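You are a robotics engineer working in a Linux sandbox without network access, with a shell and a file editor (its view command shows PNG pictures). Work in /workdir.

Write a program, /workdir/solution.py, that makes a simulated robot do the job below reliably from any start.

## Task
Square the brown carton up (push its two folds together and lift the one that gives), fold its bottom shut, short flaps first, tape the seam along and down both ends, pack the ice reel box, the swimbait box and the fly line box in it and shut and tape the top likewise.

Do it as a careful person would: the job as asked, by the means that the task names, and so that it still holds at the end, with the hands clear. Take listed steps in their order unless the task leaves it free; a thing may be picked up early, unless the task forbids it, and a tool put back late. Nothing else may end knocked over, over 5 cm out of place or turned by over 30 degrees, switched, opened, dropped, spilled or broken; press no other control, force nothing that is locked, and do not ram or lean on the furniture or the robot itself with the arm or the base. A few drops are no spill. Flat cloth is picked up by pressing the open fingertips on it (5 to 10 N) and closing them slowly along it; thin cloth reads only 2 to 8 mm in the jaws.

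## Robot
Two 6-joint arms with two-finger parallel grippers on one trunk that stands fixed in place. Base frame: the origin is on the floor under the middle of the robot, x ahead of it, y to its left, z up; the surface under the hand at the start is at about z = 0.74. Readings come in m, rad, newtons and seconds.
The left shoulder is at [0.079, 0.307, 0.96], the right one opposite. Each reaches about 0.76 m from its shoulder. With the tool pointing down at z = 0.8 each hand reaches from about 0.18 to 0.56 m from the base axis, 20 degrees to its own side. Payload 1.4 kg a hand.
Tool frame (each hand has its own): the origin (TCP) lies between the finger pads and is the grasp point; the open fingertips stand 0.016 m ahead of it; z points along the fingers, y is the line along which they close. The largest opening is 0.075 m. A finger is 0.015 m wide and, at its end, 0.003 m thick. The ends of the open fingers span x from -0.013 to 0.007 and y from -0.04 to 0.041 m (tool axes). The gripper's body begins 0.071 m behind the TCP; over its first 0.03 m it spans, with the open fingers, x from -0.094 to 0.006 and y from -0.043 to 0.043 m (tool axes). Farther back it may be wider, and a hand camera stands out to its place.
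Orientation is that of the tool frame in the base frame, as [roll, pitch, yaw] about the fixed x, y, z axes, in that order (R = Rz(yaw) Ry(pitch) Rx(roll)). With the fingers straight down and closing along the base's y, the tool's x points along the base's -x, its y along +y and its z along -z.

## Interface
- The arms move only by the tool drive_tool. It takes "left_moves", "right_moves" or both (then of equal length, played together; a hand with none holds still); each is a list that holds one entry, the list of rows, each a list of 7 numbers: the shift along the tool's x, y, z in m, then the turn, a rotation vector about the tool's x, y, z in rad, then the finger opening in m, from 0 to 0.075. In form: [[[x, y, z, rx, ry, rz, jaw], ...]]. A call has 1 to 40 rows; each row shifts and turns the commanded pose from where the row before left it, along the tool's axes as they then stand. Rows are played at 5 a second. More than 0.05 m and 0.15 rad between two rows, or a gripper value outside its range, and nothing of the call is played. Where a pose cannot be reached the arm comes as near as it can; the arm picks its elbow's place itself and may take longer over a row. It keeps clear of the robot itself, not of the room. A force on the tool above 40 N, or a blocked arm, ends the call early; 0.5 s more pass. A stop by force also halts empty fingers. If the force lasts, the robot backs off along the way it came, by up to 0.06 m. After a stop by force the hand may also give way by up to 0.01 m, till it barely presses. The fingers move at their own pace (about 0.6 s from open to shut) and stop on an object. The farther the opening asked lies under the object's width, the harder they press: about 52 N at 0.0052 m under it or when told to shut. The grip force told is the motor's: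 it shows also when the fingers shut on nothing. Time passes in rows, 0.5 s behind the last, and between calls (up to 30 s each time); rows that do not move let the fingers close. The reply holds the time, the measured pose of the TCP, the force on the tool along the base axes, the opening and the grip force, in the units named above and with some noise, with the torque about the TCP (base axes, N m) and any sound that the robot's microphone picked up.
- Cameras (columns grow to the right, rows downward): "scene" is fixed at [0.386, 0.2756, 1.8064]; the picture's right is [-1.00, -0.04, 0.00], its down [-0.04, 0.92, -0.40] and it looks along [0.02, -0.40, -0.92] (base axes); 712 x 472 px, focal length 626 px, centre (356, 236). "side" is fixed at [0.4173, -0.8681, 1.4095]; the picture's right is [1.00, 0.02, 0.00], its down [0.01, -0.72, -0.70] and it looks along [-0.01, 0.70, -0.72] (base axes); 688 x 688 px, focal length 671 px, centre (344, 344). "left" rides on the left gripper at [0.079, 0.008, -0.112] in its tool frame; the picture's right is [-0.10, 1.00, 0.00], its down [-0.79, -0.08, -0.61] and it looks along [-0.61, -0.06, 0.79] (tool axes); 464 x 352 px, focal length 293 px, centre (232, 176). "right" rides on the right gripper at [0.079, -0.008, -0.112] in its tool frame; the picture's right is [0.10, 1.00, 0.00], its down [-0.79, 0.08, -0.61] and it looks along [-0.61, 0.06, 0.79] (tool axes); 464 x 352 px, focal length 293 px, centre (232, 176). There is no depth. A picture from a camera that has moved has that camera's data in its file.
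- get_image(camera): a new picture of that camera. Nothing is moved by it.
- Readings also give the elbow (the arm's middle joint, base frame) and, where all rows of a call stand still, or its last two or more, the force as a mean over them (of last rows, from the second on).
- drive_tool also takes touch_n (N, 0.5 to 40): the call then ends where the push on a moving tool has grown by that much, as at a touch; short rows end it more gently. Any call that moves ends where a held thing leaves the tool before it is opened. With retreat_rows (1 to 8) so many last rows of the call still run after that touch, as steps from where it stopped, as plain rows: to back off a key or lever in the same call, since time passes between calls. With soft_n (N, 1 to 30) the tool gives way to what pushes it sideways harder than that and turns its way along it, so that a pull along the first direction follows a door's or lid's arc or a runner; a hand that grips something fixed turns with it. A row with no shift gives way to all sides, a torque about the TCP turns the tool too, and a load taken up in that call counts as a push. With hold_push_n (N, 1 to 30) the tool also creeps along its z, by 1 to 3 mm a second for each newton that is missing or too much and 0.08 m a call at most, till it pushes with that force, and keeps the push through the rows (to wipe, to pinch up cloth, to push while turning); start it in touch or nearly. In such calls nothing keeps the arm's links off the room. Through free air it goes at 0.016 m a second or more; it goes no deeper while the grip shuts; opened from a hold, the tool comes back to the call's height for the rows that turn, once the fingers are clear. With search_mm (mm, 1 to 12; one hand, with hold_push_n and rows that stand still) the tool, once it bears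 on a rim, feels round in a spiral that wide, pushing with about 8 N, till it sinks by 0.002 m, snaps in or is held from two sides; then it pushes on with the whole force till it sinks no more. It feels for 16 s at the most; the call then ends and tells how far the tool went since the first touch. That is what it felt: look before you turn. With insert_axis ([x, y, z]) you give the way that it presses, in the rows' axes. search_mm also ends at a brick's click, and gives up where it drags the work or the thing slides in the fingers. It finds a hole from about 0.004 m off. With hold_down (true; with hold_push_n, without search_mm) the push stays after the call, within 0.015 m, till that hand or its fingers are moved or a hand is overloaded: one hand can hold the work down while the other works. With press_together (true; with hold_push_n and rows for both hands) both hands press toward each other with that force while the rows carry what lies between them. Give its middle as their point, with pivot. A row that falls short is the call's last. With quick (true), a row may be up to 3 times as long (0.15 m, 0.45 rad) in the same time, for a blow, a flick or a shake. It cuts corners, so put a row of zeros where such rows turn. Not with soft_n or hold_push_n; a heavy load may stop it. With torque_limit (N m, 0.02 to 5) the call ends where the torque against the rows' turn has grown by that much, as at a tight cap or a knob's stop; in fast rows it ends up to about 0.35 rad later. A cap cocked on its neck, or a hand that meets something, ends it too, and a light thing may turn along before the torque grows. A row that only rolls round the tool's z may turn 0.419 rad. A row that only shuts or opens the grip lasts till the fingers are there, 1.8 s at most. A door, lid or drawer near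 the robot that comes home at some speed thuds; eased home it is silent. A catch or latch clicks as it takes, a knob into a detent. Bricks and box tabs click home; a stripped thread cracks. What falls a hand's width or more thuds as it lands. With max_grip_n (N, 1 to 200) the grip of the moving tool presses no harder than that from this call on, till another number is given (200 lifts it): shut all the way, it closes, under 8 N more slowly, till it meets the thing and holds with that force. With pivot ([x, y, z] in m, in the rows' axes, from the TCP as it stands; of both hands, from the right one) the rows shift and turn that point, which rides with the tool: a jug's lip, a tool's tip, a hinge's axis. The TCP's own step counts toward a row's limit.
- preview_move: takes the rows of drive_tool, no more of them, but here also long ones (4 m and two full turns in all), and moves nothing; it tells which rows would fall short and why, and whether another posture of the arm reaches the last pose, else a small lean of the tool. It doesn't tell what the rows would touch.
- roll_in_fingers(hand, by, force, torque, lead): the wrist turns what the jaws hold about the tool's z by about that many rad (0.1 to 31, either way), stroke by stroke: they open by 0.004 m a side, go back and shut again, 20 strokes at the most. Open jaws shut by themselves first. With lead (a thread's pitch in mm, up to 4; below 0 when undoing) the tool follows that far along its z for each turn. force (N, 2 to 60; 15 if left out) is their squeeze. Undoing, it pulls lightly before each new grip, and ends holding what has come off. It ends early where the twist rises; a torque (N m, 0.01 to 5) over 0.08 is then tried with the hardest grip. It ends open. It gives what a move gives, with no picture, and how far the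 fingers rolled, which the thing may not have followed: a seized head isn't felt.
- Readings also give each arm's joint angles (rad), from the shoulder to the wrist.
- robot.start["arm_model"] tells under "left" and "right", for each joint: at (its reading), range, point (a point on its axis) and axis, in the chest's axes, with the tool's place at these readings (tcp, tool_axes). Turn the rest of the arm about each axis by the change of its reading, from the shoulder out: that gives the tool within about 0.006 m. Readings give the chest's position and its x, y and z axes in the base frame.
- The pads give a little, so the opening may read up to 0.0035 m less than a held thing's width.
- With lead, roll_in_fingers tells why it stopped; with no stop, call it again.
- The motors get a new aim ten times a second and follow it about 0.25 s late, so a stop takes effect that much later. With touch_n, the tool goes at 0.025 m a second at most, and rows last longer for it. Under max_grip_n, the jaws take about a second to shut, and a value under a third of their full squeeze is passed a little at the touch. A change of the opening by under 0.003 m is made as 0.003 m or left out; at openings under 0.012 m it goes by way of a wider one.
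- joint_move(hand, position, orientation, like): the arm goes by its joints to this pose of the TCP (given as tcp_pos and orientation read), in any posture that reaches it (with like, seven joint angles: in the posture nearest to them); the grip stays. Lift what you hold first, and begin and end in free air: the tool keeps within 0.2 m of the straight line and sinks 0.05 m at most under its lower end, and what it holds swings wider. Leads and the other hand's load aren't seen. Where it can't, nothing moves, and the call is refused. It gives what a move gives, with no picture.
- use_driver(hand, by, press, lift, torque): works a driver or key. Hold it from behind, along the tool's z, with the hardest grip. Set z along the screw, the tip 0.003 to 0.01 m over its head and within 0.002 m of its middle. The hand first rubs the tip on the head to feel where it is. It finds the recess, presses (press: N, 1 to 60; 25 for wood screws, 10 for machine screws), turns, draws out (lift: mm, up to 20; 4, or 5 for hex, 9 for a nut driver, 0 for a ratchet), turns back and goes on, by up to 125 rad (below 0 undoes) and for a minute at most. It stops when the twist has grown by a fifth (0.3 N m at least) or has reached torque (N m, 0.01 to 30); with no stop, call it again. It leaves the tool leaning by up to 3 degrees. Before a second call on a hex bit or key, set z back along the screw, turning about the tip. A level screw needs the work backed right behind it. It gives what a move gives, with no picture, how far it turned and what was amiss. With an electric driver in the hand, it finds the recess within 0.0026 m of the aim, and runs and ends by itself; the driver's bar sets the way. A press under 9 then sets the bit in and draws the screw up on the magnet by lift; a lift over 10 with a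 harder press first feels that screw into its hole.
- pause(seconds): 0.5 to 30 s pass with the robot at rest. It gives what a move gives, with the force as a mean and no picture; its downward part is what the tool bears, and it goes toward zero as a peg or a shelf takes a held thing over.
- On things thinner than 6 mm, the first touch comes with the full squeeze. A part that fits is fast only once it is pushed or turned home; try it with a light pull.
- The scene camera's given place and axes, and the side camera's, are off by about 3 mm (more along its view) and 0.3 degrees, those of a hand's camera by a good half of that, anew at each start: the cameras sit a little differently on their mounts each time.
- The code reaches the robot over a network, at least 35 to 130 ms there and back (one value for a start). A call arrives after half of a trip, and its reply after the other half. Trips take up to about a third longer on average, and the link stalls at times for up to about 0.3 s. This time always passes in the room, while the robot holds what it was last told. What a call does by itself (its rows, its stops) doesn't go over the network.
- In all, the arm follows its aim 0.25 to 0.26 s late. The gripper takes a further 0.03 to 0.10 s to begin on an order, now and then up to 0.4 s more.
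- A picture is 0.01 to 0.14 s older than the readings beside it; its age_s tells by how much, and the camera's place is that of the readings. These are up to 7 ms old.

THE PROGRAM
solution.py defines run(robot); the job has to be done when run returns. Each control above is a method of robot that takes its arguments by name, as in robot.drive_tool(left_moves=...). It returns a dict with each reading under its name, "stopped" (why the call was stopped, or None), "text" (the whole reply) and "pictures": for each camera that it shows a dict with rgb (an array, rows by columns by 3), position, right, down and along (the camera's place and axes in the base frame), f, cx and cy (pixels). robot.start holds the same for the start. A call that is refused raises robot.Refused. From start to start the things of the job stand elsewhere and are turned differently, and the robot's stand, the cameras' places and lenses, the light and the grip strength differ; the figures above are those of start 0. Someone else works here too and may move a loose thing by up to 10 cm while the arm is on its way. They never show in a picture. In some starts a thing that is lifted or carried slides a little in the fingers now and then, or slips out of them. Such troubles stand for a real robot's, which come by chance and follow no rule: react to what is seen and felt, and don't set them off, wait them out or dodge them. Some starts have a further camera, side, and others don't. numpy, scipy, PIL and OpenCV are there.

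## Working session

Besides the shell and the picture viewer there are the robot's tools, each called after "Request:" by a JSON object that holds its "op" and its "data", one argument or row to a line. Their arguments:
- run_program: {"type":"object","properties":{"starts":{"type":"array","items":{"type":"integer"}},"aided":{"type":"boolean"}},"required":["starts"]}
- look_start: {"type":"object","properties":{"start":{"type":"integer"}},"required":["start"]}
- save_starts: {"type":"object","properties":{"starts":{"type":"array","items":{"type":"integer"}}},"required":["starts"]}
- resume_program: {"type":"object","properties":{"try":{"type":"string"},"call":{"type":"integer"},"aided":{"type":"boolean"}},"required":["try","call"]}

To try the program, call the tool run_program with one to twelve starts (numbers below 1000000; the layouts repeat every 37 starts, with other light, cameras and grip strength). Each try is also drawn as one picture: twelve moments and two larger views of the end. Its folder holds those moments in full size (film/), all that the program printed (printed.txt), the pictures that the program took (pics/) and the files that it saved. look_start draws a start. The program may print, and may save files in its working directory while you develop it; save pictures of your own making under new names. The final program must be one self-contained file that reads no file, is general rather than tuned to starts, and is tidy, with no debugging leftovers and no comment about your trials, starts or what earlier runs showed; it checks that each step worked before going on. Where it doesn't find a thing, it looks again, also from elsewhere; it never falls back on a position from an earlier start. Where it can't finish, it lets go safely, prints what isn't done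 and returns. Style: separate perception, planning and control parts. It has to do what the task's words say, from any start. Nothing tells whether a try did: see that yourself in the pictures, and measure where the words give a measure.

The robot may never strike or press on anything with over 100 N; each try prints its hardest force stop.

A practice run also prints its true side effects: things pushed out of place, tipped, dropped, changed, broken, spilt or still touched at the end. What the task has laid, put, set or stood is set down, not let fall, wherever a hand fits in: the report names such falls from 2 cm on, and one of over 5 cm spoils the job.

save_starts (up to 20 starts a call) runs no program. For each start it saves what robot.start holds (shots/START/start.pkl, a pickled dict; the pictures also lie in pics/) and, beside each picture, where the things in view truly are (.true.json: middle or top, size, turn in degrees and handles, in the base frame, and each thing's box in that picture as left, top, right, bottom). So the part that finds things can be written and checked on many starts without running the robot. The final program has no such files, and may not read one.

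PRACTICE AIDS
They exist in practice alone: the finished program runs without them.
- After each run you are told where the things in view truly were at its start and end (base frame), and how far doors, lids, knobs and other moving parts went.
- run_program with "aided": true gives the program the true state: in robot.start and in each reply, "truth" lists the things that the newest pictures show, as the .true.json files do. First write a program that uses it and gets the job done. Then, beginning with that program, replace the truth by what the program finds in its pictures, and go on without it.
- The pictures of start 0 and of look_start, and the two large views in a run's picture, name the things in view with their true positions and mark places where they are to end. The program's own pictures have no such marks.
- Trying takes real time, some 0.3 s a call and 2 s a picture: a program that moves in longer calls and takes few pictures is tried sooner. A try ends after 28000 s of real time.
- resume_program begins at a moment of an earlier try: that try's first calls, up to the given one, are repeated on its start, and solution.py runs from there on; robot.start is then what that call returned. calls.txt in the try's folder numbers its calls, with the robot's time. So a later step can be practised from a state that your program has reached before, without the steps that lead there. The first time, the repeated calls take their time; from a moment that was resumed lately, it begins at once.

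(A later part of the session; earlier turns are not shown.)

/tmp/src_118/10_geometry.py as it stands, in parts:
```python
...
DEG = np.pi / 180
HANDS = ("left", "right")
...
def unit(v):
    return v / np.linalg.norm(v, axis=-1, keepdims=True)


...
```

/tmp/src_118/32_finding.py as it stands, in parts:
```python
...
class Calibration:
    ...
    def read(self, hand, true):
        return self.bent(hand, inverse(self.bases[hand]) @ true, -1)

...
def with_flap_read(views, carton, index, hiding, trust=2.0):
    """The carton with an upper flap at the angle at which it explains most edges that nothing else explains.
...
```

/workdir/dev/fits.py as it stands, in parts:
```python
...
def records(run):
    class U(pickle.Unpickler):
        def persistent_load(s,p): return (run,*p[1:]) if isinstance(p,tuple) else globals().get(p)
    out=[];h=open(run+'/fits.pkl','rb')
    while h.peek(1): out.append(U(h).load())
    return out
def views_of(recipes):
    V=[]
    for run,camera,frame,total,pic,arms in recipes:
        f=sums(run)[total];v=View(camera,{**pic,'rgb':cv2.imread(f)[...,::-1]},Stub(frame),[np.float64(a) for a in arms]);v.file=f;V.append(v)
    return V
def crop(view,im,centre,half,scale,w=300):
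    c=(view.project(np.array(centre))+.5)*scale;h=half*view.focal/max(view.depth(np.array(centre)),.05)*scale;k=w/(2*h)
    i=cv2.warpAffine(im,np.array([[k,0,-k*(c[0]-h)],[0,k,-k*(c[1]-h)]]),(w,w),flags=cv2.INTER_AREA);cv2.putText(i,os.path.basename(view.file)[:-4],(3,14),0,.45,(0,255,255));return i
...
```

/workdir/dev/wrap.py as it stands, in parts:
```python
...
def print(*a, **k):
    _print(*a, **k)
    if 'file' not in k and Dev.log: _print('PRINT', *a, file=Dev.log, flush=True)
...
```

```bash
cd /workdir && sed -n 300,557p src/70_job.py
```

```text
        shift = self.approach(CARTON, {stroke.hand: stroke.tools[0] for stroke in strokes}, OPEN)
        self.rig.play(*[stroke.moved(shift) for stroke in strokes], speed=0.05, spin=0.3)
        unmoved = self.scene.carton
        self.scene.put(at(unmoved, shift @ goal))
        self.lookout.inspect(CARTON, HANDS, unmoved)

    # Flaps

    def shut_shorts(self):
        self.achieve(lambda: not self.raised(SHORTS, CREASED), lambda: self.shut_short(self.raised(SHORTS, CREASED)[0]),
                     attempts=8)

    def shut_longs(self):
        self.achieve(lambda: not self.raised(LONGS, BENT), lambda: self.shut_long(self.raised(LONGS, BENT)[0]),
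                     attempts=7)

    def raised(self, flaps, angle):
        """Those of the upper flaps that are folded by less than this angle."""
        return [index for index in flaps if self.scene.carton.upper[index] < angle]

    def shut_short(self, index):
        def is_square():
            return abs(self.scene.carton.lean) < 4 * DEG + 0.2 * self.scene.carton.upper[:2].max()

        self.achieve(is_square, self.tuck)
        if self.raised([index], FOLDED):
            self.fold(index)
        if not self.raised([index], FOLDED):
            self.crease(index)

    def shut_long(self, index):
        """A long flap that does not go down has jammed on the short ones, which are then creased once more."""
        self.fold(index)
        if len(self.raised(LONGS, BENT)) == 2:
            for short in SHORTS:
                self.shut_short(short)

    def tuck(self):
        rig, (clasps, ways) = self.rig, self.plan_at(taping_places(self.scene), plan_tuck)
        shift = self.approach(CARTON, {clasp.hand: clasp.tools[0] for clasp in clasps}, PINCH_OPENING)
        for clasp in clasps:
            self.clasp(clasp, shift)
        rig.follow({hand: shift @ way[:-3] for hand, way in ways.items()}, 0.04, 0.3)
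        rig.pause(4)
        rig.follow({hand: shift @ way[-3:-1] for hand, way in ways.items()}, 0.04, 0.3)
        for clasp in clasps:
            self.unclasp(clasp)
        rig.follow({hand: shift @ way[-1:] for hand, way in ways.items()}, 0.06)
        self.scene.put(self.scene.carton.changed(lean=0.3 * self.scene.carton.lean))
        self.lookout.inspect_flaps(clasps[0].hand, [0], SPRINGS_TO * TUCK)

    def fold(self, index):
        strokes, comes, leaves = self.plan_at(taping_places(self.scene), functools.partial(plan_fold, index=index))
        shift, back = self.approach(CARTON, comes, 0), int(SPRINGS_TO * len(strokes[0].tools))
        self.rig.play(*[stroke.moved(shift) for stroke in strokes], speed=0.04, spin=0.4)
        self.rig.pause(4)
        self.rig.follow({stroke.hand: shift @ [*stroke.tools[:back - 1:-1], leaves[stroke.hand]]
                         for stroke in strokes}, 0.06)
        self.lookout.inspect_flaps(strokes[0].hand, [index], SPRINGS_TO * BENDS[index])

    def crease(self, index):
        """Folded card springs back, so a short flap is pinched far down against its wall for a while."""
        clasp, = self.plan_at(taping_places(self.scene), functools.partial(plan_straddle, index=index))
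        shift = self.approach(CARTON, {clasp.hand: clasp.tools[0]}, clasp.opening)
        self.clasp(clasp, shift)
        self.rig.pause(9)
        self.unclasp(clasp)
        self.rig.follow({clasp.hand: shift @ clasp.tools[::-1]}, 0.08)
        self.lookout.inspect_flaps(clasp.hand, [index], SHUT)

    # The tape gun

    def take_gun(self, grip):
        rig, gun = self.rig, self.scene.things[GUN]
        hover = gun.frame @ backed_off(grip)
        shift = self.approach(GUN, {"right": hover}, GUN_OPENING)
        tool = shift @ gun.frame @ grip
        rig.follow({"right": [between(shift @ hover, tool, 0.5), tool]}, 0.08, still=1)
        rig.set_fingers("right", 0, rows=5)
        if abs(rig.gap("right") - width_in(gun, grip)) > 0.004:
            rig.set_fingers("right", GUN_OPENING)
            raise Mishap("the grip has missed the " + GUN)
        self.taken_from = rig.hold("right", GUN, grip, tool)
        if not self.gun_taken:
            self.gun_home, self.gun_taken = self.taken_from, True
        rig.follow({"right": [tool, shifted(tool, 0.03 * Z)]}, 0.06)

    def lay_gun(self, goal):
        """A gun that is left to tip over would come to rest on the lower finger, so that sinks to the table first."""
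        rig, (_, grip) = self.rig, self.rig.held["right"]
        tool, hover = goal @ grip, goal @ backed_off(grip)
        tips = abs(tool[2, 1]) > 0.5
        opening = OPEN if tips and quarters_over(goal) else GUN_OPENING
        rig.travel("right", shifted(tool, 0.03 * Z))
        rig.follow({"right": [tool]}, 0.04)
        rig.release("right")
        rig.follow({"right": [tool]}, 0.04)
        rig.set_fingers("right", opening)
        self.scene.put(at(self.scene.things[GUN], goal))
        if not tips:
            rig.follow({"right": [hover]})
            return self.lookout.locate(GUN, self.lookout.views("right"))
        sunk = shifted(tool, -(clearance(arm_balls("right", tool, opening), [TABLE_BLOCK]) + 0.002) * Z)
        rig.follow({"right": [sunk]}, 0.03, still=2)
        rig.follow({"right": [shifted(sunk, (hover - tool)[:3, 3] * (1, 1, 0)), hover]}, 0.06)
        self.lookout.inspect_anew(GUN)

    def shift_gun(self, goals):
        """Lay the gun down at one of these poses; one that has fallen is first drawn into reach and righted."""
        scene, fallen_over = self.scene, quarters_over(self.scene.things[GUN].frame)
        if fallen_over % 2 and planned_worth(plan_topple, scene):
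            return self.push(GUN, *plan_topple(scene)[1:])
        try:
            grip, goal = plan_righting(scene) if fallen_over else plan_gun_shift(scene, goals)
        except NoWay:
            return self.push(GUN, *plan_drag(scene))
        self.take_gun(grip)
        self.lay_gun(goal)

    def fetch_gun(self, grip):
        """The grip for taping is mostly out of reach, so the gun is first laid down turned."""
        def is_ready():
            frame = self.scene.things[GUN].frame
            return not quarters_over(frame) and gun_worth(self.scene, frame, grip) > 2 * LEAST

        self.achieve(is_ready, lambda: self.shift_gun(gun_stands(self.scene, self.gun_home, grip)), attempts=10)
        self.take_gun(grip)

    def return_gun(self):
        def is_home():
            distance, angle = gap(self.scene.things[GUN].frame, self.gun_home)
            return distance < 0.03 and angle < 18 * DEG and GUN not in self.rig.fallen

        near_home = around(self.gun_home, 0.016, 12 * DEG)
        self.achieve(is_home, lambda: self.shift_gun(gun_spots(self.scene, near_home, 0.003)[::5]), attempts=10)
        self.rig.rest(*HANDS)

    # Taping

    def seal(self):
        self.achieve(lambda: self.taped and self.lookout.inspect_tape(), self.tape, attempts=9)

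    def tape(self):
        if GUN in self.rig.fallen and gun_is_in_the_way(self.scene):
            self.return_gun()
        self.shut_longs()
        rig, (taping,) = self.rig, self.plan_at(taping_places(self.scene), plan_taping)
        self.fetch_gun(taping.grip)
        rig.travel("right", shifted(taping.stroke("start").tools[0], 0.04 * Z))
        taping = Taping(self.scene, [self.lookout.inspect_load("right", from_aside=True)])
        rig.follow({"right": taping.stroke("start").tools[:1]}, 0.06)
        self.begin_strip(taping)
        self.end_strip(taping)
        self.taped = True
        self.lay_gun(self.taken_from)

    def roll_on(self, *strokes, **manner):
        """Lay tape, which must be heard to come off the roll before it is heard to part. Gives how often it rips."""
        self.rig.heard.clear()
        self.rig.play(*strokes, **manner)
        sounds = [sound for sound in self.rig.heard if sound in ("rip", "snap")]
        if sounds[:1] != ["rip"]:
            raise Mishap("the tape has parted" if sounds else "the tape has not taken hold")
        return sounds.count("rip")

    def begin_strip(self, taping):
        """The left hand shuts the long flaps and holds them till the tape is up one end and over the corner.

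        A flap that looks raised twice in a row is left to the closer inspection that follows the taping.
        """
        rig = self.rig
        self.approach(CARTON, {"left": taping.pressed(0, [OVER_FLAPS], [0]).tools[0]}, OPEN)
        closing = (OPEN, 0.04, 0), (0.06, 0.028, 5), (0.04, 0.013, 10), (HOLD_OPENING, 0, HOLD_PUSHES[0])
        for opening, height, push in closing:
            rig.openings["left"], hold = opening, taping.pressed(0, [height], [push])
            rig.play(hold, speed=0.04, still=1)
        if taping.left_over_top(0, rig.at("left")) > 0.01:
            raise Mishap("the long flaps do not shut")
        self.flap_doubted = not self.lookout.sees_shut(self.lookout.views("left")) and not self.flap_doubted
        if self.flap_doubted:
            raise Mishap("a long flap has slipped past the fingers")
        self.scene.put(self.scene.carton.folded(range(4), SHUT))
        leaving = taping.pressed(0, [0, OVER_FLAPS], [0, 0])
        self.roll_on(*taping.backed("start", hold), speed=0.035, still=2)
        rig.play(*taping.backed("ease", hold), speed=0.035)
        self.lookout.glance(CARTON, self.lookout.views("left"))
        self.roll_on(taping.stroke("corner"), speed=0.035)
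        rig.play(leaving, speed=0.08)
        self.lookout.glance(CARTON, self.lookout.views("left"))
        rig.rest("left")

    def end_strip(self, taping):
        rig = self.rig
        self.roll_on(taping.stroke("seam"), speed=0.04)
        rig.travel("left", taping.pressed(1, [OVER_TOP], [0]).tools[0], HOLD_OPENING)
        self.lookout.glance(CARTON, self.lookout.views("left"))
        hold = taping.pressed(1, [0, 0], [0, HOLD_PUSHES[1]])
        rig.play(hold, speed=0.05)
        if self.roll_on(*taping.backed("end", hold), speed=0.03) < 2:
            rig.play(*taping.backed("again", hold), speed=0.03)
        rig.play(*taping.backed("cut", hold), speed=0.03, spin=0.25)
        rig.play(taping.pressed(1, [0, OVER_TOP], [0, 0]), speed=0.08)
        rig.rest("left")

    # Packing

    def pack(self, name):
        self.achieve(lambda: name in self.packed, lambda: self.put_in(name), attempts=6)

    def put_in(self, name):
        rig, scene = self.rig, self.scene
        level = FLOOR + (max(self.packed.values()) if len(self.packed) == 2 else 0)
        planner = functools.partial(plan_packing, name=name, level=level)
        try:
            hand, grip, way = self.plan_at(packing_places(scene), planner, 0.025, 10 * DEG)
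        except NoWay:
            return self.fetch_box(name, packing_stands(scene, name, level))
        self.take(name, hand, grip)
        self.approach(CARTON, {hand: way[0] @ grip})
        grip = self.lookout.inspect_load(hand)
        tools = plan_packing(scene, name, level, (hand, grip))[3] @ grip
        rig.travel(hand, tools[0])
        try:
            rig.follow({hand: tools[1:3]}, 0.06)
            rig.lower(hand, tools[3:])
            rig.release(hand)
            rig.set_fingers(hand, rig.gap(hand) + 0.008)
        finally:
            rig.follow({hand: [tool for tool in tools[::-1] if tool[2, 3] > rig.at(hand)[2, 3]] or tools[:1]}, 0.08)
        if not self.lookout.sees_inside(hand, name):
            rig.fallen.add(name)
            raise Mishap(f"the {name} is not in the carton")
        self.note_packed(name)

    def fetch_box(self, name, stands):
        """Take a box to one of these poses; to get at one that lies behind the carton, that is moved aside."""
        try:
            self.transfer(name, stands)
        except NoWay:
            self.bring_to(taping_places(self.scene))
            self.gather_boxes()

    def note_packed(self, name):
        box = self.scene.things.pop(name)
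        self.rig.fallen.discard(name)
        self.packed[name] = 2 * box.solids[0].half[np.abs(box.frame[2, :3]).argmax()]


def run(robot):
    job = Job(robot)
    steps = job.steps()
    for index, (_, step) in enumerate(steps):
        try:
            step()
        except Exception as trouble:
            print(f"Giving up: {trouble}. Not done:", ", ".join(name for name, _ in steps[index:]) + ".")
            return job.let_go()
    print("The carton is packed and taped shut.")
```

```bash
cd /workdir && cat exp/fl.py; cat dev/load.py; ls runs | tail -14; ls runs/119_start323 | head -40; df -h /workdir | tail -1
```

```text
exec(open('/workdir/dev/fits.py').read().split("if __name__")[0])
R=[r for r in records('runs/119_start323') if r[1]=='flap' and r[0] in (568,)]
r=R[0];V=views_of(r[3]);c=r[4];hiding,index,trust=r[5];ims=[]
angles=np.arange(50,111,4)*DEG;flaps=moved(c.seat(index),[flap(SIDES[index],a) for a in angles]);others=c.without_flap(index);own=board_edges(flaps)
print((angles/DEG).round())
for v in V:
    print(v.camera,edge_evidence(v,*own,hiding+others).sum(axis=1).round(1),seen_through(v,flaps,hiding+others).round(1))
    im=cv2.resize(np.uint8(v.rgb[...,::-1]),None,fx=4,fy=4,interpolation=cv2.INTER_CUBIC)
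    lk=cv2.resize(np.uint8(255*np.dstack([v.like('card')]*3)),None,fx=4,fy=4)
    for a,col in ((70,(0,0,255)),(92,(0,255,0))):
        b=moved(c.seat(index),[flap(SIDES[index],a*DEG)])
        for p in v.project(board_edges(b)[0][0]): cv2.circle(im,tuple(np.int32(4*(p+.5))),3,col,-1)
    m=apply(c.frame,vec(.03,0,.05)); ims.append(np.vstack([crop(v,im,m,.1,4,330),crop(v,lk,m,.1,4,330)]))
cv2.imwrite('v/a.jpg',np.hstack(ims))
ims=[]
for v,rec in zip(V,r[3]):
    if v.camera in HANDS: continue
    im=cv2.resize(np.uint8(v.rgb[...,::-1]),None,fx=3,fy=3,interpolation=cv2.INTER_CUBIC)
    cs,_=cv2.findContours(cv2.resize(1-v.free,None,fx=3,fy=3,interpolation=cv2.INTER_NEAREST),cv2.RETR_LIST,cv2.CHAIN_APPROX_NONE);cv2.drawContours(im,cs,-1,(0,255,0),1)
    b=rec[5][1]
    for k,p in enumerate(v.project(np.float64(b[:,:3]))):
        if k>=30: cv2.putText(im,str(k),tuple(np.int32(3*p)),0,.4,(0,255,255))
    ims.append(crop(v,im,np.float64(b[44,:3]),.22,3,650))
cv2.imwrite('v/a.jpg',np.hstack(ims))
rays=[]
for (v,rec),px in zip([(v,rec) for v,rec in zip(V,r[3]) if v.camera not in HANDS],[(388,188),(182,240)]):
    b=np.float64(rec[5][1]); c=v.project(b[44,:3])+.5; h=.22*v.focal/v.depth(b[44,:3]); p=c+(np.array(px)/325-1)*h-.5
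    rays.append((v.frame[:3,3],unit(v.frame[:3,:3]@np.append((p-v.centre)/v.focal,1))))
A=sum(np.eye(3)-np.outer(d,d) for o,d in rays);P=np.linalg.solve(A,sum((np.eye(3)-np.outer(d,d))@o for o,d in rays))
ax=unit(b[48,:3]-b[47,:3]);lk=unit(b[47,:3]-b[49,:3]);print('RES',(P-b[47,:3])@np.column_stack([ax,lk,cross(ax,lk)]),[np.linalg.norm(cross(P-o,d)) for o,d in rays])
import sys,glob,time,json
exec(''.join(open(f).read() for f in sorted(glob.glob('/workdir/src/*.py')))+"RESUME='';STOP_BEFORE=99;NO_SIDE=0;KEEP_VIEWS=0;SPLIT=''\n"+open('/workdir/dev/wrap.py').read())
Dev.log=open('/dev/null','w')
class NoCal:
    def camera(s,c,g): return g
def plain_view(f):
    p=json.load(open(f[:-4]+'.json'));p['rgb']=cv2.imread(f)[...,::-1];return View(f[:-4].split('_')[-1],p,NoCal(),[])
118_start245
118_start246
119_start322
119_start323
119_start324
119_start325
119_start326
119_start327
119_start328
119_start329
119_start330
119_start331
119_start332
119_start336
calls.txt
cover.txt
film
film.png
fits.pkl
log.txt
pics
printed.txt
solution.py
state_0.key
state_0.pkl
state_1.key
state_1.pkl
state_10.key
state_10.pkl
state_11.key
state_11.pkl
state_12.key
state_12.pkl
state_13.key
state_13.pkl
state_14.key
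state_14.pkl
state_15.key
state_15.pkl
state_16.key
state_16.pkl
state_2.key
state_2.pkl
state_3.key
state_3.pkl
state_4.key
state_4.pkl
state_5.key
state_5.pkl
state_6.key
state_6.pkl
state_7.key
state_7.pkl
state_8.key
/dev/vda        252G   28G   55G  34% /
```

```bash
cd /workdir && cat dev/fits.py | head -40; cat dev/fake.py | head -60; cat dev/wrap.py | head -120
```

```text
"""library: records(run_dir) -> list of (call, kind, truth, views, thing, args, result); views are rebuilt lazily with views_of"""
import sys,json,glob,pickle,os;sys.path[:0]=['/workdir','/workdir/dev']
exec(open('/workdir/dev/vis.py').read())
class Stub:
    def __init__(s,f):s.f=f
    def camera(s,c,g):return s.f
def sums(run):
    f=run+'/sums.pkl'
    if not os.path.exists(f): pickle.dump({int(cv2.imread(p).astype(np.int64).sum()):p for p in glob.glob(os.path.abspath(run)+'/pics/*.png')},open(f,'wb'))
    return pickle.load(open(f,'rb'))
def records(run):
    class U(pickle.Unpickler):
        def persistent_load(s,p): return (run,*p[1:]) if isinstance(p,tuple) else globals().get(p)
    out=[];h=open(run+'/fits.pkl','rb')
    while h.peek(1): out.append(U(h).load())
    return out
def views_of(recipes):
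    V=[]
    for run,camera,frame,total,pic,arms in recipes:
        f=sums(run)[total];v=View(camera,{**pic,'rgb':cv2.imread(f)[...,::-1]},Stub(frame),[np.float64(a) for a in arms]);v.file=f;V.append(v)
    return V
def crop(view,im,centre,half,scale,w=300):
    c=(view.project(np.array(centre))+.5)*scale;h=half*view.focal/max(view.depth(np.array(centre)),.05)*scale;k=w/(2*h)
    i=cv2.warpAffine(im,np.array([[k,0,-k*(c[0]-h)],[0,k,-k*(c[1]-h)]]),(w,w),flags=cv2.INTER_AREA);cv2.putText(i,os.path.basename(view.file)[:-4],(3,14),0,.45,(0,255,255));return i
def show(views,thing,hiding,half=None,cols=4,w=300,within=.003,out='/workdir/v/a.jpg'):
    (colour,parts),=thing.parts.items();blocks=moved(thing.frame,parts);ims=[];half=half or 1.2*np.linalg.norm(thing.corners(),axis=1).max()
    for v in views:
        o=Outline(v,blocks,hiding).search(colour,within)
        if len(o.pixels):
            k=max(2,int(w/(2*half*o.scale)));i=crop(v,draw(v,[o],scale=k),thing.frame[:3,3],half,k,w);h,n=agreement([o],o.misses(blocks));cv2.putText(i,f'{h}/{n}',(3,30),0,.45,(0,255,255));ims.append(i)
    sheet(ims[:16],cols,w,out)
if __name__=='__main__':
    run,call=sys.argv[1],int(sys.argv[2]);name=sys.argv[3] if len(sys.argv)>3 else ''
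    r=[r for r in records(run) if r[0]==call and name in r[4].name][-1];hiding=r[5][0] if r[1]=='refined' else r[5][1]
    show(views_of(r[3]),r[6],hiding,w=int(sys.argv[4]) if len(sys.argv)>4 else 300)
"""fake.py START : run solution.py against a perfect kinematic robot (pictures and truth frozen)"""
import sys,pickle,json,glob,runpy,os,numpy as np
from scipy.spatial.transform import Rotation as Ro
class Fake:
    class Refused(Exception):pass
    def __init__(s,k):
        s.start=pickle.load(open(f'/workdir/shots/{k}/start.pkl','rb'));T={}
        for f in glob.glob(f'/workdir/shots/{k}/pics/*.true.json'):
            for t in json.load(open(f))['things']:T[t['name']]=t
        s.start['truth']=list(T.values());s.r=dict(s.start);s.r.update(text='',stopped=None);s.n=0
    def get_image(s,camera): return {'pictures':{camera:s.start['pictures'][camera]},'text':'','stopped':None,'truth':s.start['truth']}
    def pause(s,seconds): return dict(s.r)
    def drive_tool(s,**kw):
        s.n+=1
        for h in('left','right'):
            if h+'_moves' not in kw:continue
            p=np.array(s.r[h+'_tcp_pos']);R=Ro.from_euler('xyz',s.r[h+'_orientation']);rows=kw[h+'_moves'][0];assert 1<=len(rows)<=40
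            for r in rows:
                assert np.linalg.norm(r[:3])<=.05 and np.linalg.norm(r[3:6])<=.15 and 0<=r[6]<=.075,r
                p=p+R.apply(r[:3]);R=R*Ro.from_rotvec(r[3:6])
            s.r.update({h+'_tcp_pos':list(p),h+'_orientation':list(R.as_euler('xyz')),h+'_finger_gap':r[6]})
        s.r['clock']=round(s.r['clock']+.2*len(rows)+.5,1);return dict(s.r)
if __name__=='__main__':
    os.makedirs('/tmp/fake',exist_ok=True);os.chdir('/tmp/fake');R=Fake(int(sys.argv[1]));runpy.run_path('/workdir/solution.py')['run'](R);print('calls',R.n,'clock',R.r['clock'])

# ======================= development wrapper (not part of the program) =======================
import pickle, sys, types, glob, time, traceback, os, builtins
np.set_printoptions(precision=3, suppress=True, linewidth=220)
def wrap(angle, period=2 * np.pi): return (angle + period / 2) % period - period / 2
class Dev:
    truth = {}; fresh = (); calls = 0; clock = 0; log = None; job = None; nview = 0
def dlog(*a):
    print(f'[{Dev.calls} {Dev.clock:.0f}s]', *a, file=Dev.log, flush=True)
class Spy:
    def __init__(s, robot):
        s.robot = robot; s.start = robot.start; s.Refused = robot.Refused; s.note(robot.start)
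        if NO_SIDE and 'side' in s.start.get('pictures', {}):
            s.start = dict(s.start); s.start['pictures'] = {k: v for k, v in s.start['pictures'].items() if k != 'side'}
    def note(s, r):
        Dev.clock = r.get('clock', Dev.clock)
        for t in r.get('truth') or []:
            n = t['name'].replace('red ', ''); o = Dev.truth.get(n)
            if o and (n in ITEMS or n == GUN) and n not in [v[0] for v in (Dev.job.rig.held.values() if Dev.job else ())] and (np.linalg.norm(np.subtract(t['centre'], o['centre'])) > .004 or abs(t['yaw'] - o['yaw']) > 3):
                dlog('   MOVED', n, o['centre'], o['yaw'], '->', t['centre'], t['yaw'], t['tilt'])
        for t in r.get('truth') or []: Dev.truth[t['name'].replace('brown carton ', '').replace('red ', '')] = t
        Dev.fresh = [t['name'].replace('brown carton ', '').replace('red ', '') for t in r.get('truth') or []]
    def __getattr__(s, name):
        def call(**kw):
            r = getattr(s.robot, name)(**kw); Dev.calls += 1; s.note(r)
            if name != 'get_image':
                ex = [l for l in r['text'].split('\n') if l and not l.startswith(('left_', 'right_', 'clock', 'chest', 'left joints', 'right joints', 'stops so far'))]
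                if ex: dlog('   !', ex)
            return r
        return call
def state():
    T = Dev.truth
    if 'brown carton' not in T: return ''
    g = lambda n: (f"{T[n]['now']:.0f}" + ('' if n in Dev.fresh else '?')) if n in T else '-'
    c = T['brown carton']
    return f"w{g('right wall')} b " + ' '.join(g(n + ' bottom flap') for n in ('left', 'right', 'front', 'back')) + ' t ' + ' '.join(g(n + ' top flap') for n in ('left', 'right', 'front', 'back')) + f" @{c['centre'][0]:.3f},{c['centre'][1]:.3f},{c['centre'][2]:.3f} y{c['yaw']:.0f} t{c['tilt']:.0f}"
def xyy(f): return f"({f[0,3]:.3f},{f[1,3]:.3f},{f[2,3]:.3f},{heading(f[:3,0])/DEG:.0f})"
def error(thing):
    T = Dev.truth
    if thing.name not in T: return 'no truth'
    t = T[thing.name]; stale = '' if thing.name in Dev.fresh else '(stale)'
    if thing.name == CARTON:
        mine = [thing.blocks()[k].frame[:3, 3] for k in (6, 9)]
        e = min((m - t['centre'] for m in mine), key=np.linalg.norm)
        ax = np.array(T['front bottom flap']['axis']) if 'front bottom flap' in T else swung(X, Y, t['yaw'] * DEG)
        return f"err{(1000*e).round(1)} {wrap(heading(thing.frame[:3,0])-heading(ax),np.pi)/DEG:+.1f}d lean{thing.lean/DEG:.1f} up{(thing.upper/DEG).round()} {stale} {state()}"
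    return f"err{(1000*(thing.frame[:3,3]-t['centre'])).round(1)} {wrap(heading(thing.frame[:3,0])-t['yaw']*DEG,2*np.pi if thing.name==GUN else np.pi)/DEG:+.1f}d tilt{t['tilt']} {stale}"
def caller(skip=('follow', 'play', 'f', 'travel', 'look', 'rest', 'make_way')):
    f = sys._getframe(2); names = []
    while f and f.f_code.co_name in skip: names.append(f.f_code.co_name); f = f.f_back
    return f'{f.f_code.co_name}:{f.f_lineno}' + ('>travel' if 'travel' in names else '')
def patch(cls, name, after):
    old = getattr(cls, name)
    def f(s, *a, **k):
        r = old(s, *a, **k); after(s, r, *a, **k); return r
    setattr(cls, name, f)
def true_blocks():
    out = {}
    for n, t in Dev.truth.items():
        if 'pivot' in t:
            c, a = np.array(t['centre']), unit(np.array(t['axis'], float)); o = c - t['pivot']; o = unit(o - a * (o @ a))
            short = n.split()[0] in ('left', 'right')
            size = (FLAP, (0.143 if short else 0.213), BOARD) if 'flap' in n else ((0.15, 0.0934, BOARD) if short else (0.22, 0.101, BOARD))
            out[''.join(w[0] for w in n.split()) + ('' if n in Dev.fresh else '?')] = Block(pose(c, np.column_stack([o, a, cross(o, a)])), size)
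        elif n in ITEMS and t['tilt'] < 10: out[n[:3]] = Block(upright(vec(*t['centre']), t['yaw'] * DEG), ITEMS[n][1])
        elif n == GUN and t['tilt'] < 10:
            for k, b in enumerate(moved(upright(vec(*t['centre']), t['yaw'] * DEG), tape_gun().solids)): out[f'gun{min(k,2)}' + "'" * (k - 2)] = b
    out['table'] = TABLE_BLOCK
    return out
def contacts(rig, h, near=.003):
    balls = rig.balls(h); o = ''
    for n, b in true_blocks().items():
        if h in rig.held and n[:3] in rig.held[h][0]: continue
        d = b.distance(balls[:, :3]) - balls[:, 3]
        for g, sl in (('f', FINGERS), ('P', PALM), ('L', LINKS), ('H', slice(59, None))):
            if len(d[sl]) and d[sl].min() < near: k = d[sl].argmin(); o += f" {g}{k % 15 if g == 'f' else k}:{n}{1000*d[sl].min():+.0f}"
    return o
def after_follow(s, r, paths, *a, **k):
    o = caller()
    for h in paths:
        d = inverse(s.sent[h]) @ read_pose(s.reading, h)
        o += f" | {h[0]}{s.at(h)[:3,3]} e{(1000*(read_pose(s.reading,h)[:3,3]-s.sent[h][:3,3])).round()} {np.linalg.norm(rotvec_of(d))/DEG:.1f}d F{s.force(h).round()} g{1000*s.gap(h):.0f}{contacts(s, h)}"
        if h in s.held and s.held[h][0] in Dev.fresh:
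            n, g = s.held[h]; f = s.at(h) @ inverse(g); o += f" held{(1000 * (np.array(Dev.truth[n]['centre']) - f[:3, 3]) @ s.at(h)[:3, :3]).round()}"
    dlog(o + (roller_note(s) if 'right' in paths else ''), '' if 'travel' in o else state())
patch(Rig, 'follow', after_follow)
_follow = Rig.follow
def f(s, paths, *a, **k):
    who = caller().split(':')[0]; n = len(next(iter(paths.values())))
    if who not in SPLIT.split(',') or n < 4 or 'travel' in caller(): return _follow(s, paths, *a, **k)
    for i in range(0, n, 2):
        r = _follow(s, {h: p[i:i + 2] for h, p in paths.items()}, *a, **k)
        if KEEP_VIEWS:
            c = 'side' if 'side' in s.calibration.cameras else 'scene'
            cv2.imwrite(f'snap_{Dev.calls:04d}.png', np.asarray(s.robot.get_image(camera=c)['pictures'][c]['rgb'], np.uint8)[..., ::-1])
    return r
Rig.follow = f
patch(Rig, 'set_fingers', lambda s, r, h, *a, **k: dlog('fingers', h, f"{1000*s.gap(h):.1f}mm {s.reading[h+'_gripper_force']}N"))
patch(Rig, 'pause', lambda s, r, *a: dlog('pause', a, state()))
patch(Lookout, 'locate', lambda s, r, name, views, *a: dlog('LOC', name, xyy(r.frame), [v.camera[:2] for v in views], error(r)))
patch(Lookout, 'search', lambda s, r, thing, *a: dlog('FOUND', r.name, xyy(r.frame), error(r)))
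patch(Lookout, 'inspect_flaps', lambda s, r, *a: dlog('FLAPS', xyy(s.scene.carton.frame), error(s.scene.carton)))
patch(Calibration, 'fit', lambda s, r, *a: dlog('CAL', r.hits, r.shown, [(s.offsets[h] / DEG).round(1) for h in HANDS], error(r.thing)))
_view_init = View.__init__
def view_init(s, camera, picture, calibration, arms):
    _view_init(s, camera, picture, calibration, arms)
    s.recipe = (int(np.asarray(picture['rgb'], np.int64).sum()), {k: v for k, v in picture.items() if k != 'rgb'}, [np.float32(a) for a in arms])
View.__init__ = view_init
def keep(kind, *what):
    with open('fits.pkl', 'ab') as h: Dump(h).dump((Dev.calls, kind, dict(Dev.truth), *what))
_refined = refined
def after_load(s, g, hand, *a, **k):
    n = s.rig.held[hand][0]; t = Dev.truth.get(n); f = s.scene.things[n].frame; o = ''
    if t:
        o = f"err{(1000*(f[:3,3]-t['centre']) @ f[:3,:3]).round(1)}"
        if n == GUN: o += f" handle{(1000*(apply(f,HANDLE)-t['handles'][0]) @ f[:3,:3]).round(1)}"
    dlog('LOAD', n, g[:3, 3].round(4), g[:3, 2].round(3), o, '' if n in Dev.fresh else '(stale)')
patch(Lookout, 'inspect_load', after_load)
def refined(views, thing, *a):
    fit = _refined(views, thing, *a)
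```

```bash
cd /workdir && cat dev/vis.py | head -20; sed -n 120,200p dev/wrap.py; grep -n "def flap_angle\|def find_flap\|def edge_evidence\|def seen_through" -A28 src/32_finding.py | sed -n 1,110p
```

```text
import time,sys,json,glob,pickle,os;sys.path[:0]=['/workdir','/workdir/dev']
exec(''.join(open(f).read() for f in sorted(glob.glob('/workdir/src/[1-3]*.py'))))
np.set_printoptions(precision=3,suppress=True,linewidth=200)
from layouts import truth
def load(f):
    p=json.load(open(f[:-4]+'.json'));p['rgb']=cv2.imread(f)[...,::-1];return p
def draw(view,outlines=(),blocks=(),scale=1,mask=True):
    im=view.rgb[...,::-1].copy()
    if mask:im[view.free==0]*=.5
    im=cv2.resize(im.astype(np.uint8),None,fx=scale,fy=scale,interpolation=cv2.INTER_CUBIC);P=lambda p:tuple(int(v) for v in np.clip((p+.5)*scale*8-4,-1e5,1e5))
    for b in blocks:
        c=view.project(b.corners())
        for i,j in EDGES:cv2.line(im,P(c[i]),P(c[j]),(255,0,255),1,cv2.LINE_AA,3)
    for o in outlines:
        for p,e,w in zip(o.pixels,o.edges,o.weights):
            cv2.circle(im,P(p),8,(255,0,255),-1,cv2.LINE_AA,3)
            if w>.1:cv2.circle(im,P(e),8,(0,255,0),-1,cv2.LINE_AA,3)
    return im
def sheet(ims,cols,w=None,out='/workdir/v/a.jpg'):
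    w=w or ims[0].shape[1];ims=[cv2.resize(i,(w,int(i.shape[0]*w/i.shape[1])),interpolation=cv2.INTER_AREA) for i in ims];rows=[]
    fit = _refined(views, thing, *a)
    if sys._getframe(1).f_code.co_name in ('glance', '<genexpr>', 'inspect_flaps', 'inspect_load') and sys._getframe(2).f_code.co_name != 'find':
        dlog('   fit', thing.name, fit.hits, fit.shown, f'{fit.share:.2f}'); keep('refined', views, thing, a, fit.thing)
    return fit
_find = find
def find(views, thing, *a):
    fit = _find(views, thing, *a); dlog('   find', thing.name, fit.hits, fit.shown, f'{fit.share:.2f}', len(views)); keep('find', views, thing, a, fit.thing); return fit
_wfr = with_flap_read
def with_flap_read(views, carton, index, hiding, trust=2.0):
    r = _wfr(views, carton, index, hiding, trust)
    if abs(r.upper[index] - carton.upper[index]) > 12 * DEG: dlog('   flap', index, round(carton.upper[index] / DEG), '->', round(r.upper[index] / DEG)); keep('flap', views, carton, (hiding, index, trust), r)
    return r
class Dump(pickle.Pickler):
    def persistent_id(s, o):
        if isinstance(o, Spy): return 'robot'
        if isinstance(o, View): return ('view', o.camera, o.frame, *o.recipe)
        if isinstance(o, (type, types.FunctionType)) and globals().get(o.__name__) is o: return o.__name__
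    def reducer_override(s, o):
        if globals().get(type(o).__name__) is type(o) and hasattr(o, '__dict__') and type(o).__module__ == Dev.__module__: return (object.__new__, (type(o),), o.__dict__)
        return NotImplemented
def dump(o, f):
    with open(f, 'wb') as h: Dump(h).dump(o)
    np.savetxt(f[:-3] + 'key', state_key(o[0].rig.reading))
def state_key(r): return vec(r['clock'] / 1000, *r['left_tcp_pos'], *r['right_tcp_pos'], *r['left_joint angles'], *r['right_joint angles'])
def undump(f, robot=None):
    class U(pickle.Unpickler):
        def persistent_load(s, p): return robot if p == 'robot' else globals()[p]
    return U(open(f, 'rb')).load()
def run(robot):
    Dev.log = open('log.txt', 'w'); spy = Spy(robot); first = 0; t0 = time.time()
    if robot.start['clock'] > 0:
        f = os.environ.get('STATE') or RESUME
        if not f.endswith('pkl'):
            f = min(glob.glob('/workdir/runs/*/state_*.key'), key=lambda p: np.abs(np.loadtxt(p) - state_key(robot.start)).sum())[:-3] + 'pkl'
            print('state', f[14:], np.abs(np.loadtxt(f[:-3] + 'key') - state_key(robot.start)).sum().round(3))
        job, first, Dev.calls, Dev.truth = undump(f, spy); job.rig.reading = robot.start if 'left_tcp_pos' in robot.start else job.rig.reading
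        Dev.fresh = (); job.rig.calibration.take(job.rig.calibration.values)
    else: job = Job(spy)
    Dev.job = job
    for k, (name, step) in enumerate(job.steps()):
        if k < first: continue
        if k >= STOP_BEFORE: break
        job.rig.pause(0.5); dump((job, k, Dev.calls, Dev.truth), f'state_{k}.pkl'); dlog('=====', k, name, f'real={time.time()-t0:.0f}')
        try: step()
        except Exception:
            tb = traceback.extract_tb(sys.exc_info()[2]); print('FAILED', k, name, repr(sys.exc_info()[1]), '<'.join(f'{f.name}:{f.lineno}' for f in tb[::-1][:6])); return
    job.rig.pause(0.5); dump((job, k + (k < STOP_BEFORE), Dev.calls, Dev.truth), f'state_{k + (k < STOP_BEFORE)}.pkl')
    print(f'end call {Dev.calls} t={Dev.clock:.0f} real={time.time()-t0:.0f}', state())
_print = builtins.print
def print(*a, **k):
    _print(*a, **k)
    if 'file' not in k and Dev.log: _print('PRINT', *a, file=Dev.log, flush=True)
def revive(robot, f):
    """For experiments at any call: the job of an earlier state, with the hands where they are now."""
    Dev.log = open('log.txt', 'w'); spy = Spy(robot)
    job, _, _, truth = undump('/workdir/runs/' + f, spy); Dev.truth = {**truth, **Dev.truth}; Dev.job = job; rig = job.rig; rig.calibration.take(rig.calibration.values)
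    rig.reading = robot.start if 'left_tcp_pos' in robot.start else spy.pause(seconds=.5)
    rig.sent = {h: read_pose(rig.reading, h) for h in HANDS}
    rig.openings = {h: 0 if rig.reading[h + '_gripper_force'] > 2 else min(rig.gap(h), OPEN) for h in HANDS}
    return job
_tape_contrasts = tape_contrasts if 'tape_contrasts' in globals() else None
def tape_contrasts(*a):
    r = _tape_contrasts(*a); dlog('TAPE', r.round(2)); return r
def roller_note(rig):
    if rig.held.get('right', [0])[0] != GUN or GUN not in Dev.truth or 'handles' not in Dev.truth[GUN]: return ''
    F = inverse(rig.scene.carton.frame); g = F @ rig.at('right') @ inverse(rig.held['right'][1]); t = Dev.truth[GUN]
    c, h = (apply(F, vec(*p)) for p in (t['centre'], t['handles'][0]))
    a = np.arctan2((c - h)[2], (c - h)[0]) - np.arctan2(.017, .091); r = c + ROLLER[0] * swung(X, Z, a) + ROLLER[1] * swung(Z, -X, a)
    return f" roller{(1000*apply(g, ROLLER)).round()} true{(1000*r).round()}" if abs(r[1]) < .03 and abs(r[0]) < .2 else ''
import warnings
warnings.showwarning = lambda m, *a, **k: Dev.log and dlog('WARN', m, [f"{f.name}:{f.lineno}" for f in traceback.extract_stack()[-7:-2]])

# line coverage
COVER = set()
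def start_cover():
    mon, me = sys.monitoring, start_cover.__code__.co_filename
    def line(code, n):
        if code.co_filename == me: COVER.add(n)
        return mon.DISABLE
    mon.use_tool_id(3, 'cover'); mon.register_callback(3, mon.events.LINE, line); mon.set_events(3, mon.events.LINE)
_run = run
168:def edge_evidence(view, points, outward, normals, hiding):
169-    """How plainly card ends at each of these points: from a little below zero to one; zero out of sight or edge-on."""
170-    contrast = 0
171-    for offset in (0.003, 0.006):
172-        inside, outside = (view.project(points + sense * offset * outward) for sense in (-1, 1))
173-        shade = np.log(sample(view.light, inside) / sample(view.light, outside))
174-        card = sample(view.like("card"), inside)
175-        change = 2.5 * np.abs(shade) + 1 - sample(view.like("card"), outside)
176-        contrast += card * np.minimum(change, 1) - 0.3 * (1 - card)
177-    facing = dot(unit(view.frame[:3, 3] - points), normals)
178-    on_face = points - 0.004 * outward + 0.6 * BOARD * np.sign(facing)[..., None] * normals
179-    seen = view.clear_to(on_face, hiding) * view.clear_to(points + 0.006 * outward, ())
180-    return (contrast / 2 - 0.15) * seen * np.minimum(4 * np.abs(facing), 1)
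181-
182-
183:def seen_through(view, boards, hiding):
184-    """For each board, at how many spots of its outer half the view plainly shows something else than card."""
185-    spots = np.column_stack(grid((0.1, 0.45, 0.8), np.linspace(-0.85, 0.85, 6), [0]))
186-    points = np.array([apply(board.frame, spots * board.half) for board in boards])
187-    other = (view.light > 0.3) * (1 - ndimage.maximum_filter(view.like("card"), 7))
188-    return np.sum(sample(other, view.project(points)) * view.clear_to(points, hiding), axis=1)
189-
190-
191-def with_flap_read(views, carton, index, hiding, trust=2.0):
192-    """The carton with an upper flap at the angle at which it explains most edges that nothing else explains.
193-
194-    Trust is the evidence that it takes to move the flap far from its supposed angle. A long flap that has been
195-    pressed shut springs only halfway back.
196-    """
197-    first, last = (-10, 120) if index in SHORTS else (40 if carton.upper[index] > 80 * DEG else -10, 90)
198-    angles = np.arange(first, last + 1, 2) * DEG
199-    flaps = moved(carton.seat(index), [flap(SIDES[index], angle) for angle in angles])
200-    others = carton.without_flap(index)
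201-    own, opposite = board_edges(flaps), board_edges([carton.blocks()[3 * (index ^ 1) + 1]], (1, -1))
202-    score = -trust * np.minimum(np.abs(angles - carton.upper[index]), 1)
203-    for view in views:
204-        weight = 1 if view.camera in HANDS else 0.5
205-        score += weight * edge_evidence(view, *own, hiding + others).sum(axis=1)
206-        score -= weight * seen_through(view, flaps, hiding + others) / 2
207-        taken, spots = np.maximum(edge_evidence(view, *opposite, hiding + others), 0), opposite[0] - 0.006 * opposite[1]
208-        score -= [weight * np.sum(taken * board.hides(view.frame[:3, 3], spots)) for board in flaps]
209-    return carton.folded([index], angles[np.argmax(ndimage.gaussian_filter1d(score, 1))])
210-
211-
```

```bash
cd /workdir && cat > exp/fl2.py <<'E'
exec(open('/workdir/dev/fits.py').read().split("if __name__")[0])
def remade(recipes, out, radius=.036):
    R=[]
    for run,camera,frame,total,pic,arms in recipes:
        A=[]
        for a in arms:
            a=np.float64(a).copy(); a[48,:3]=a[47,:3]+out*unit(a[48,:3]-a[47,:3]); a[48,3]=radius; A.append(a)
        R.append((run,camera,frame,total,pic,A))
    return views_of(R)
R=[r for r in records('runs/119_start323') if r[1]=='flap']
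for r in R:
    hiding,index,trust=r[5]
    print(r[0],index,'prior',round(r[4].upper[index]/DEG),[ (o,round(with_flap_read(remade(r[3],o),r[4],index,hiding,trust).upper[index]/DEG)) for o in (.035,.05,.06,.07)])
r=[r for r in R if r[0]==568][0]
rows=[]
for o in (.035,.06):
    ims=[]
    for v,rec in zip(remade(r[3],o),r[3]):
        if v.camera in HANDS: continue
        im=cv2.resize(np.uint8(v.rgb[...,::-1]),None,fx=3,fy=3,interpolation=cv2.INTER_CUBIC)
        cs,_=cv2.findContours(cv2.resize(1-v.free,None,fx=3,fy=3,interpolation=cv2.INTER_NEAREST),cv2.RETR_LIST,cv2.CHAIN_APPROX_NONE);cv2.drawContours(im,cs,-1,(0,255,0),1)
        b=rec[5][1]
        ims.append(crop(v,im,np.float64(b[47,:3]),.18,3,420))
    rows.append(np.hstack(ims))
cv2.imwrite('v/a.jpg',np.vstack(rows))
E
python3 exp/fl2.py
```

```text
245 0 prior 105 [(0.035, 90), (0.05, 90), (0.06, 90), (0.07, 90)]
568 0 prior 55 [(0.035, 70), (0.05, 72), (0.06, 92), (0.07, 94)]
640 0 prior 66 [(0.035, 92), (0.05, 90), (0.06, 92), (0.07, 92)]
```

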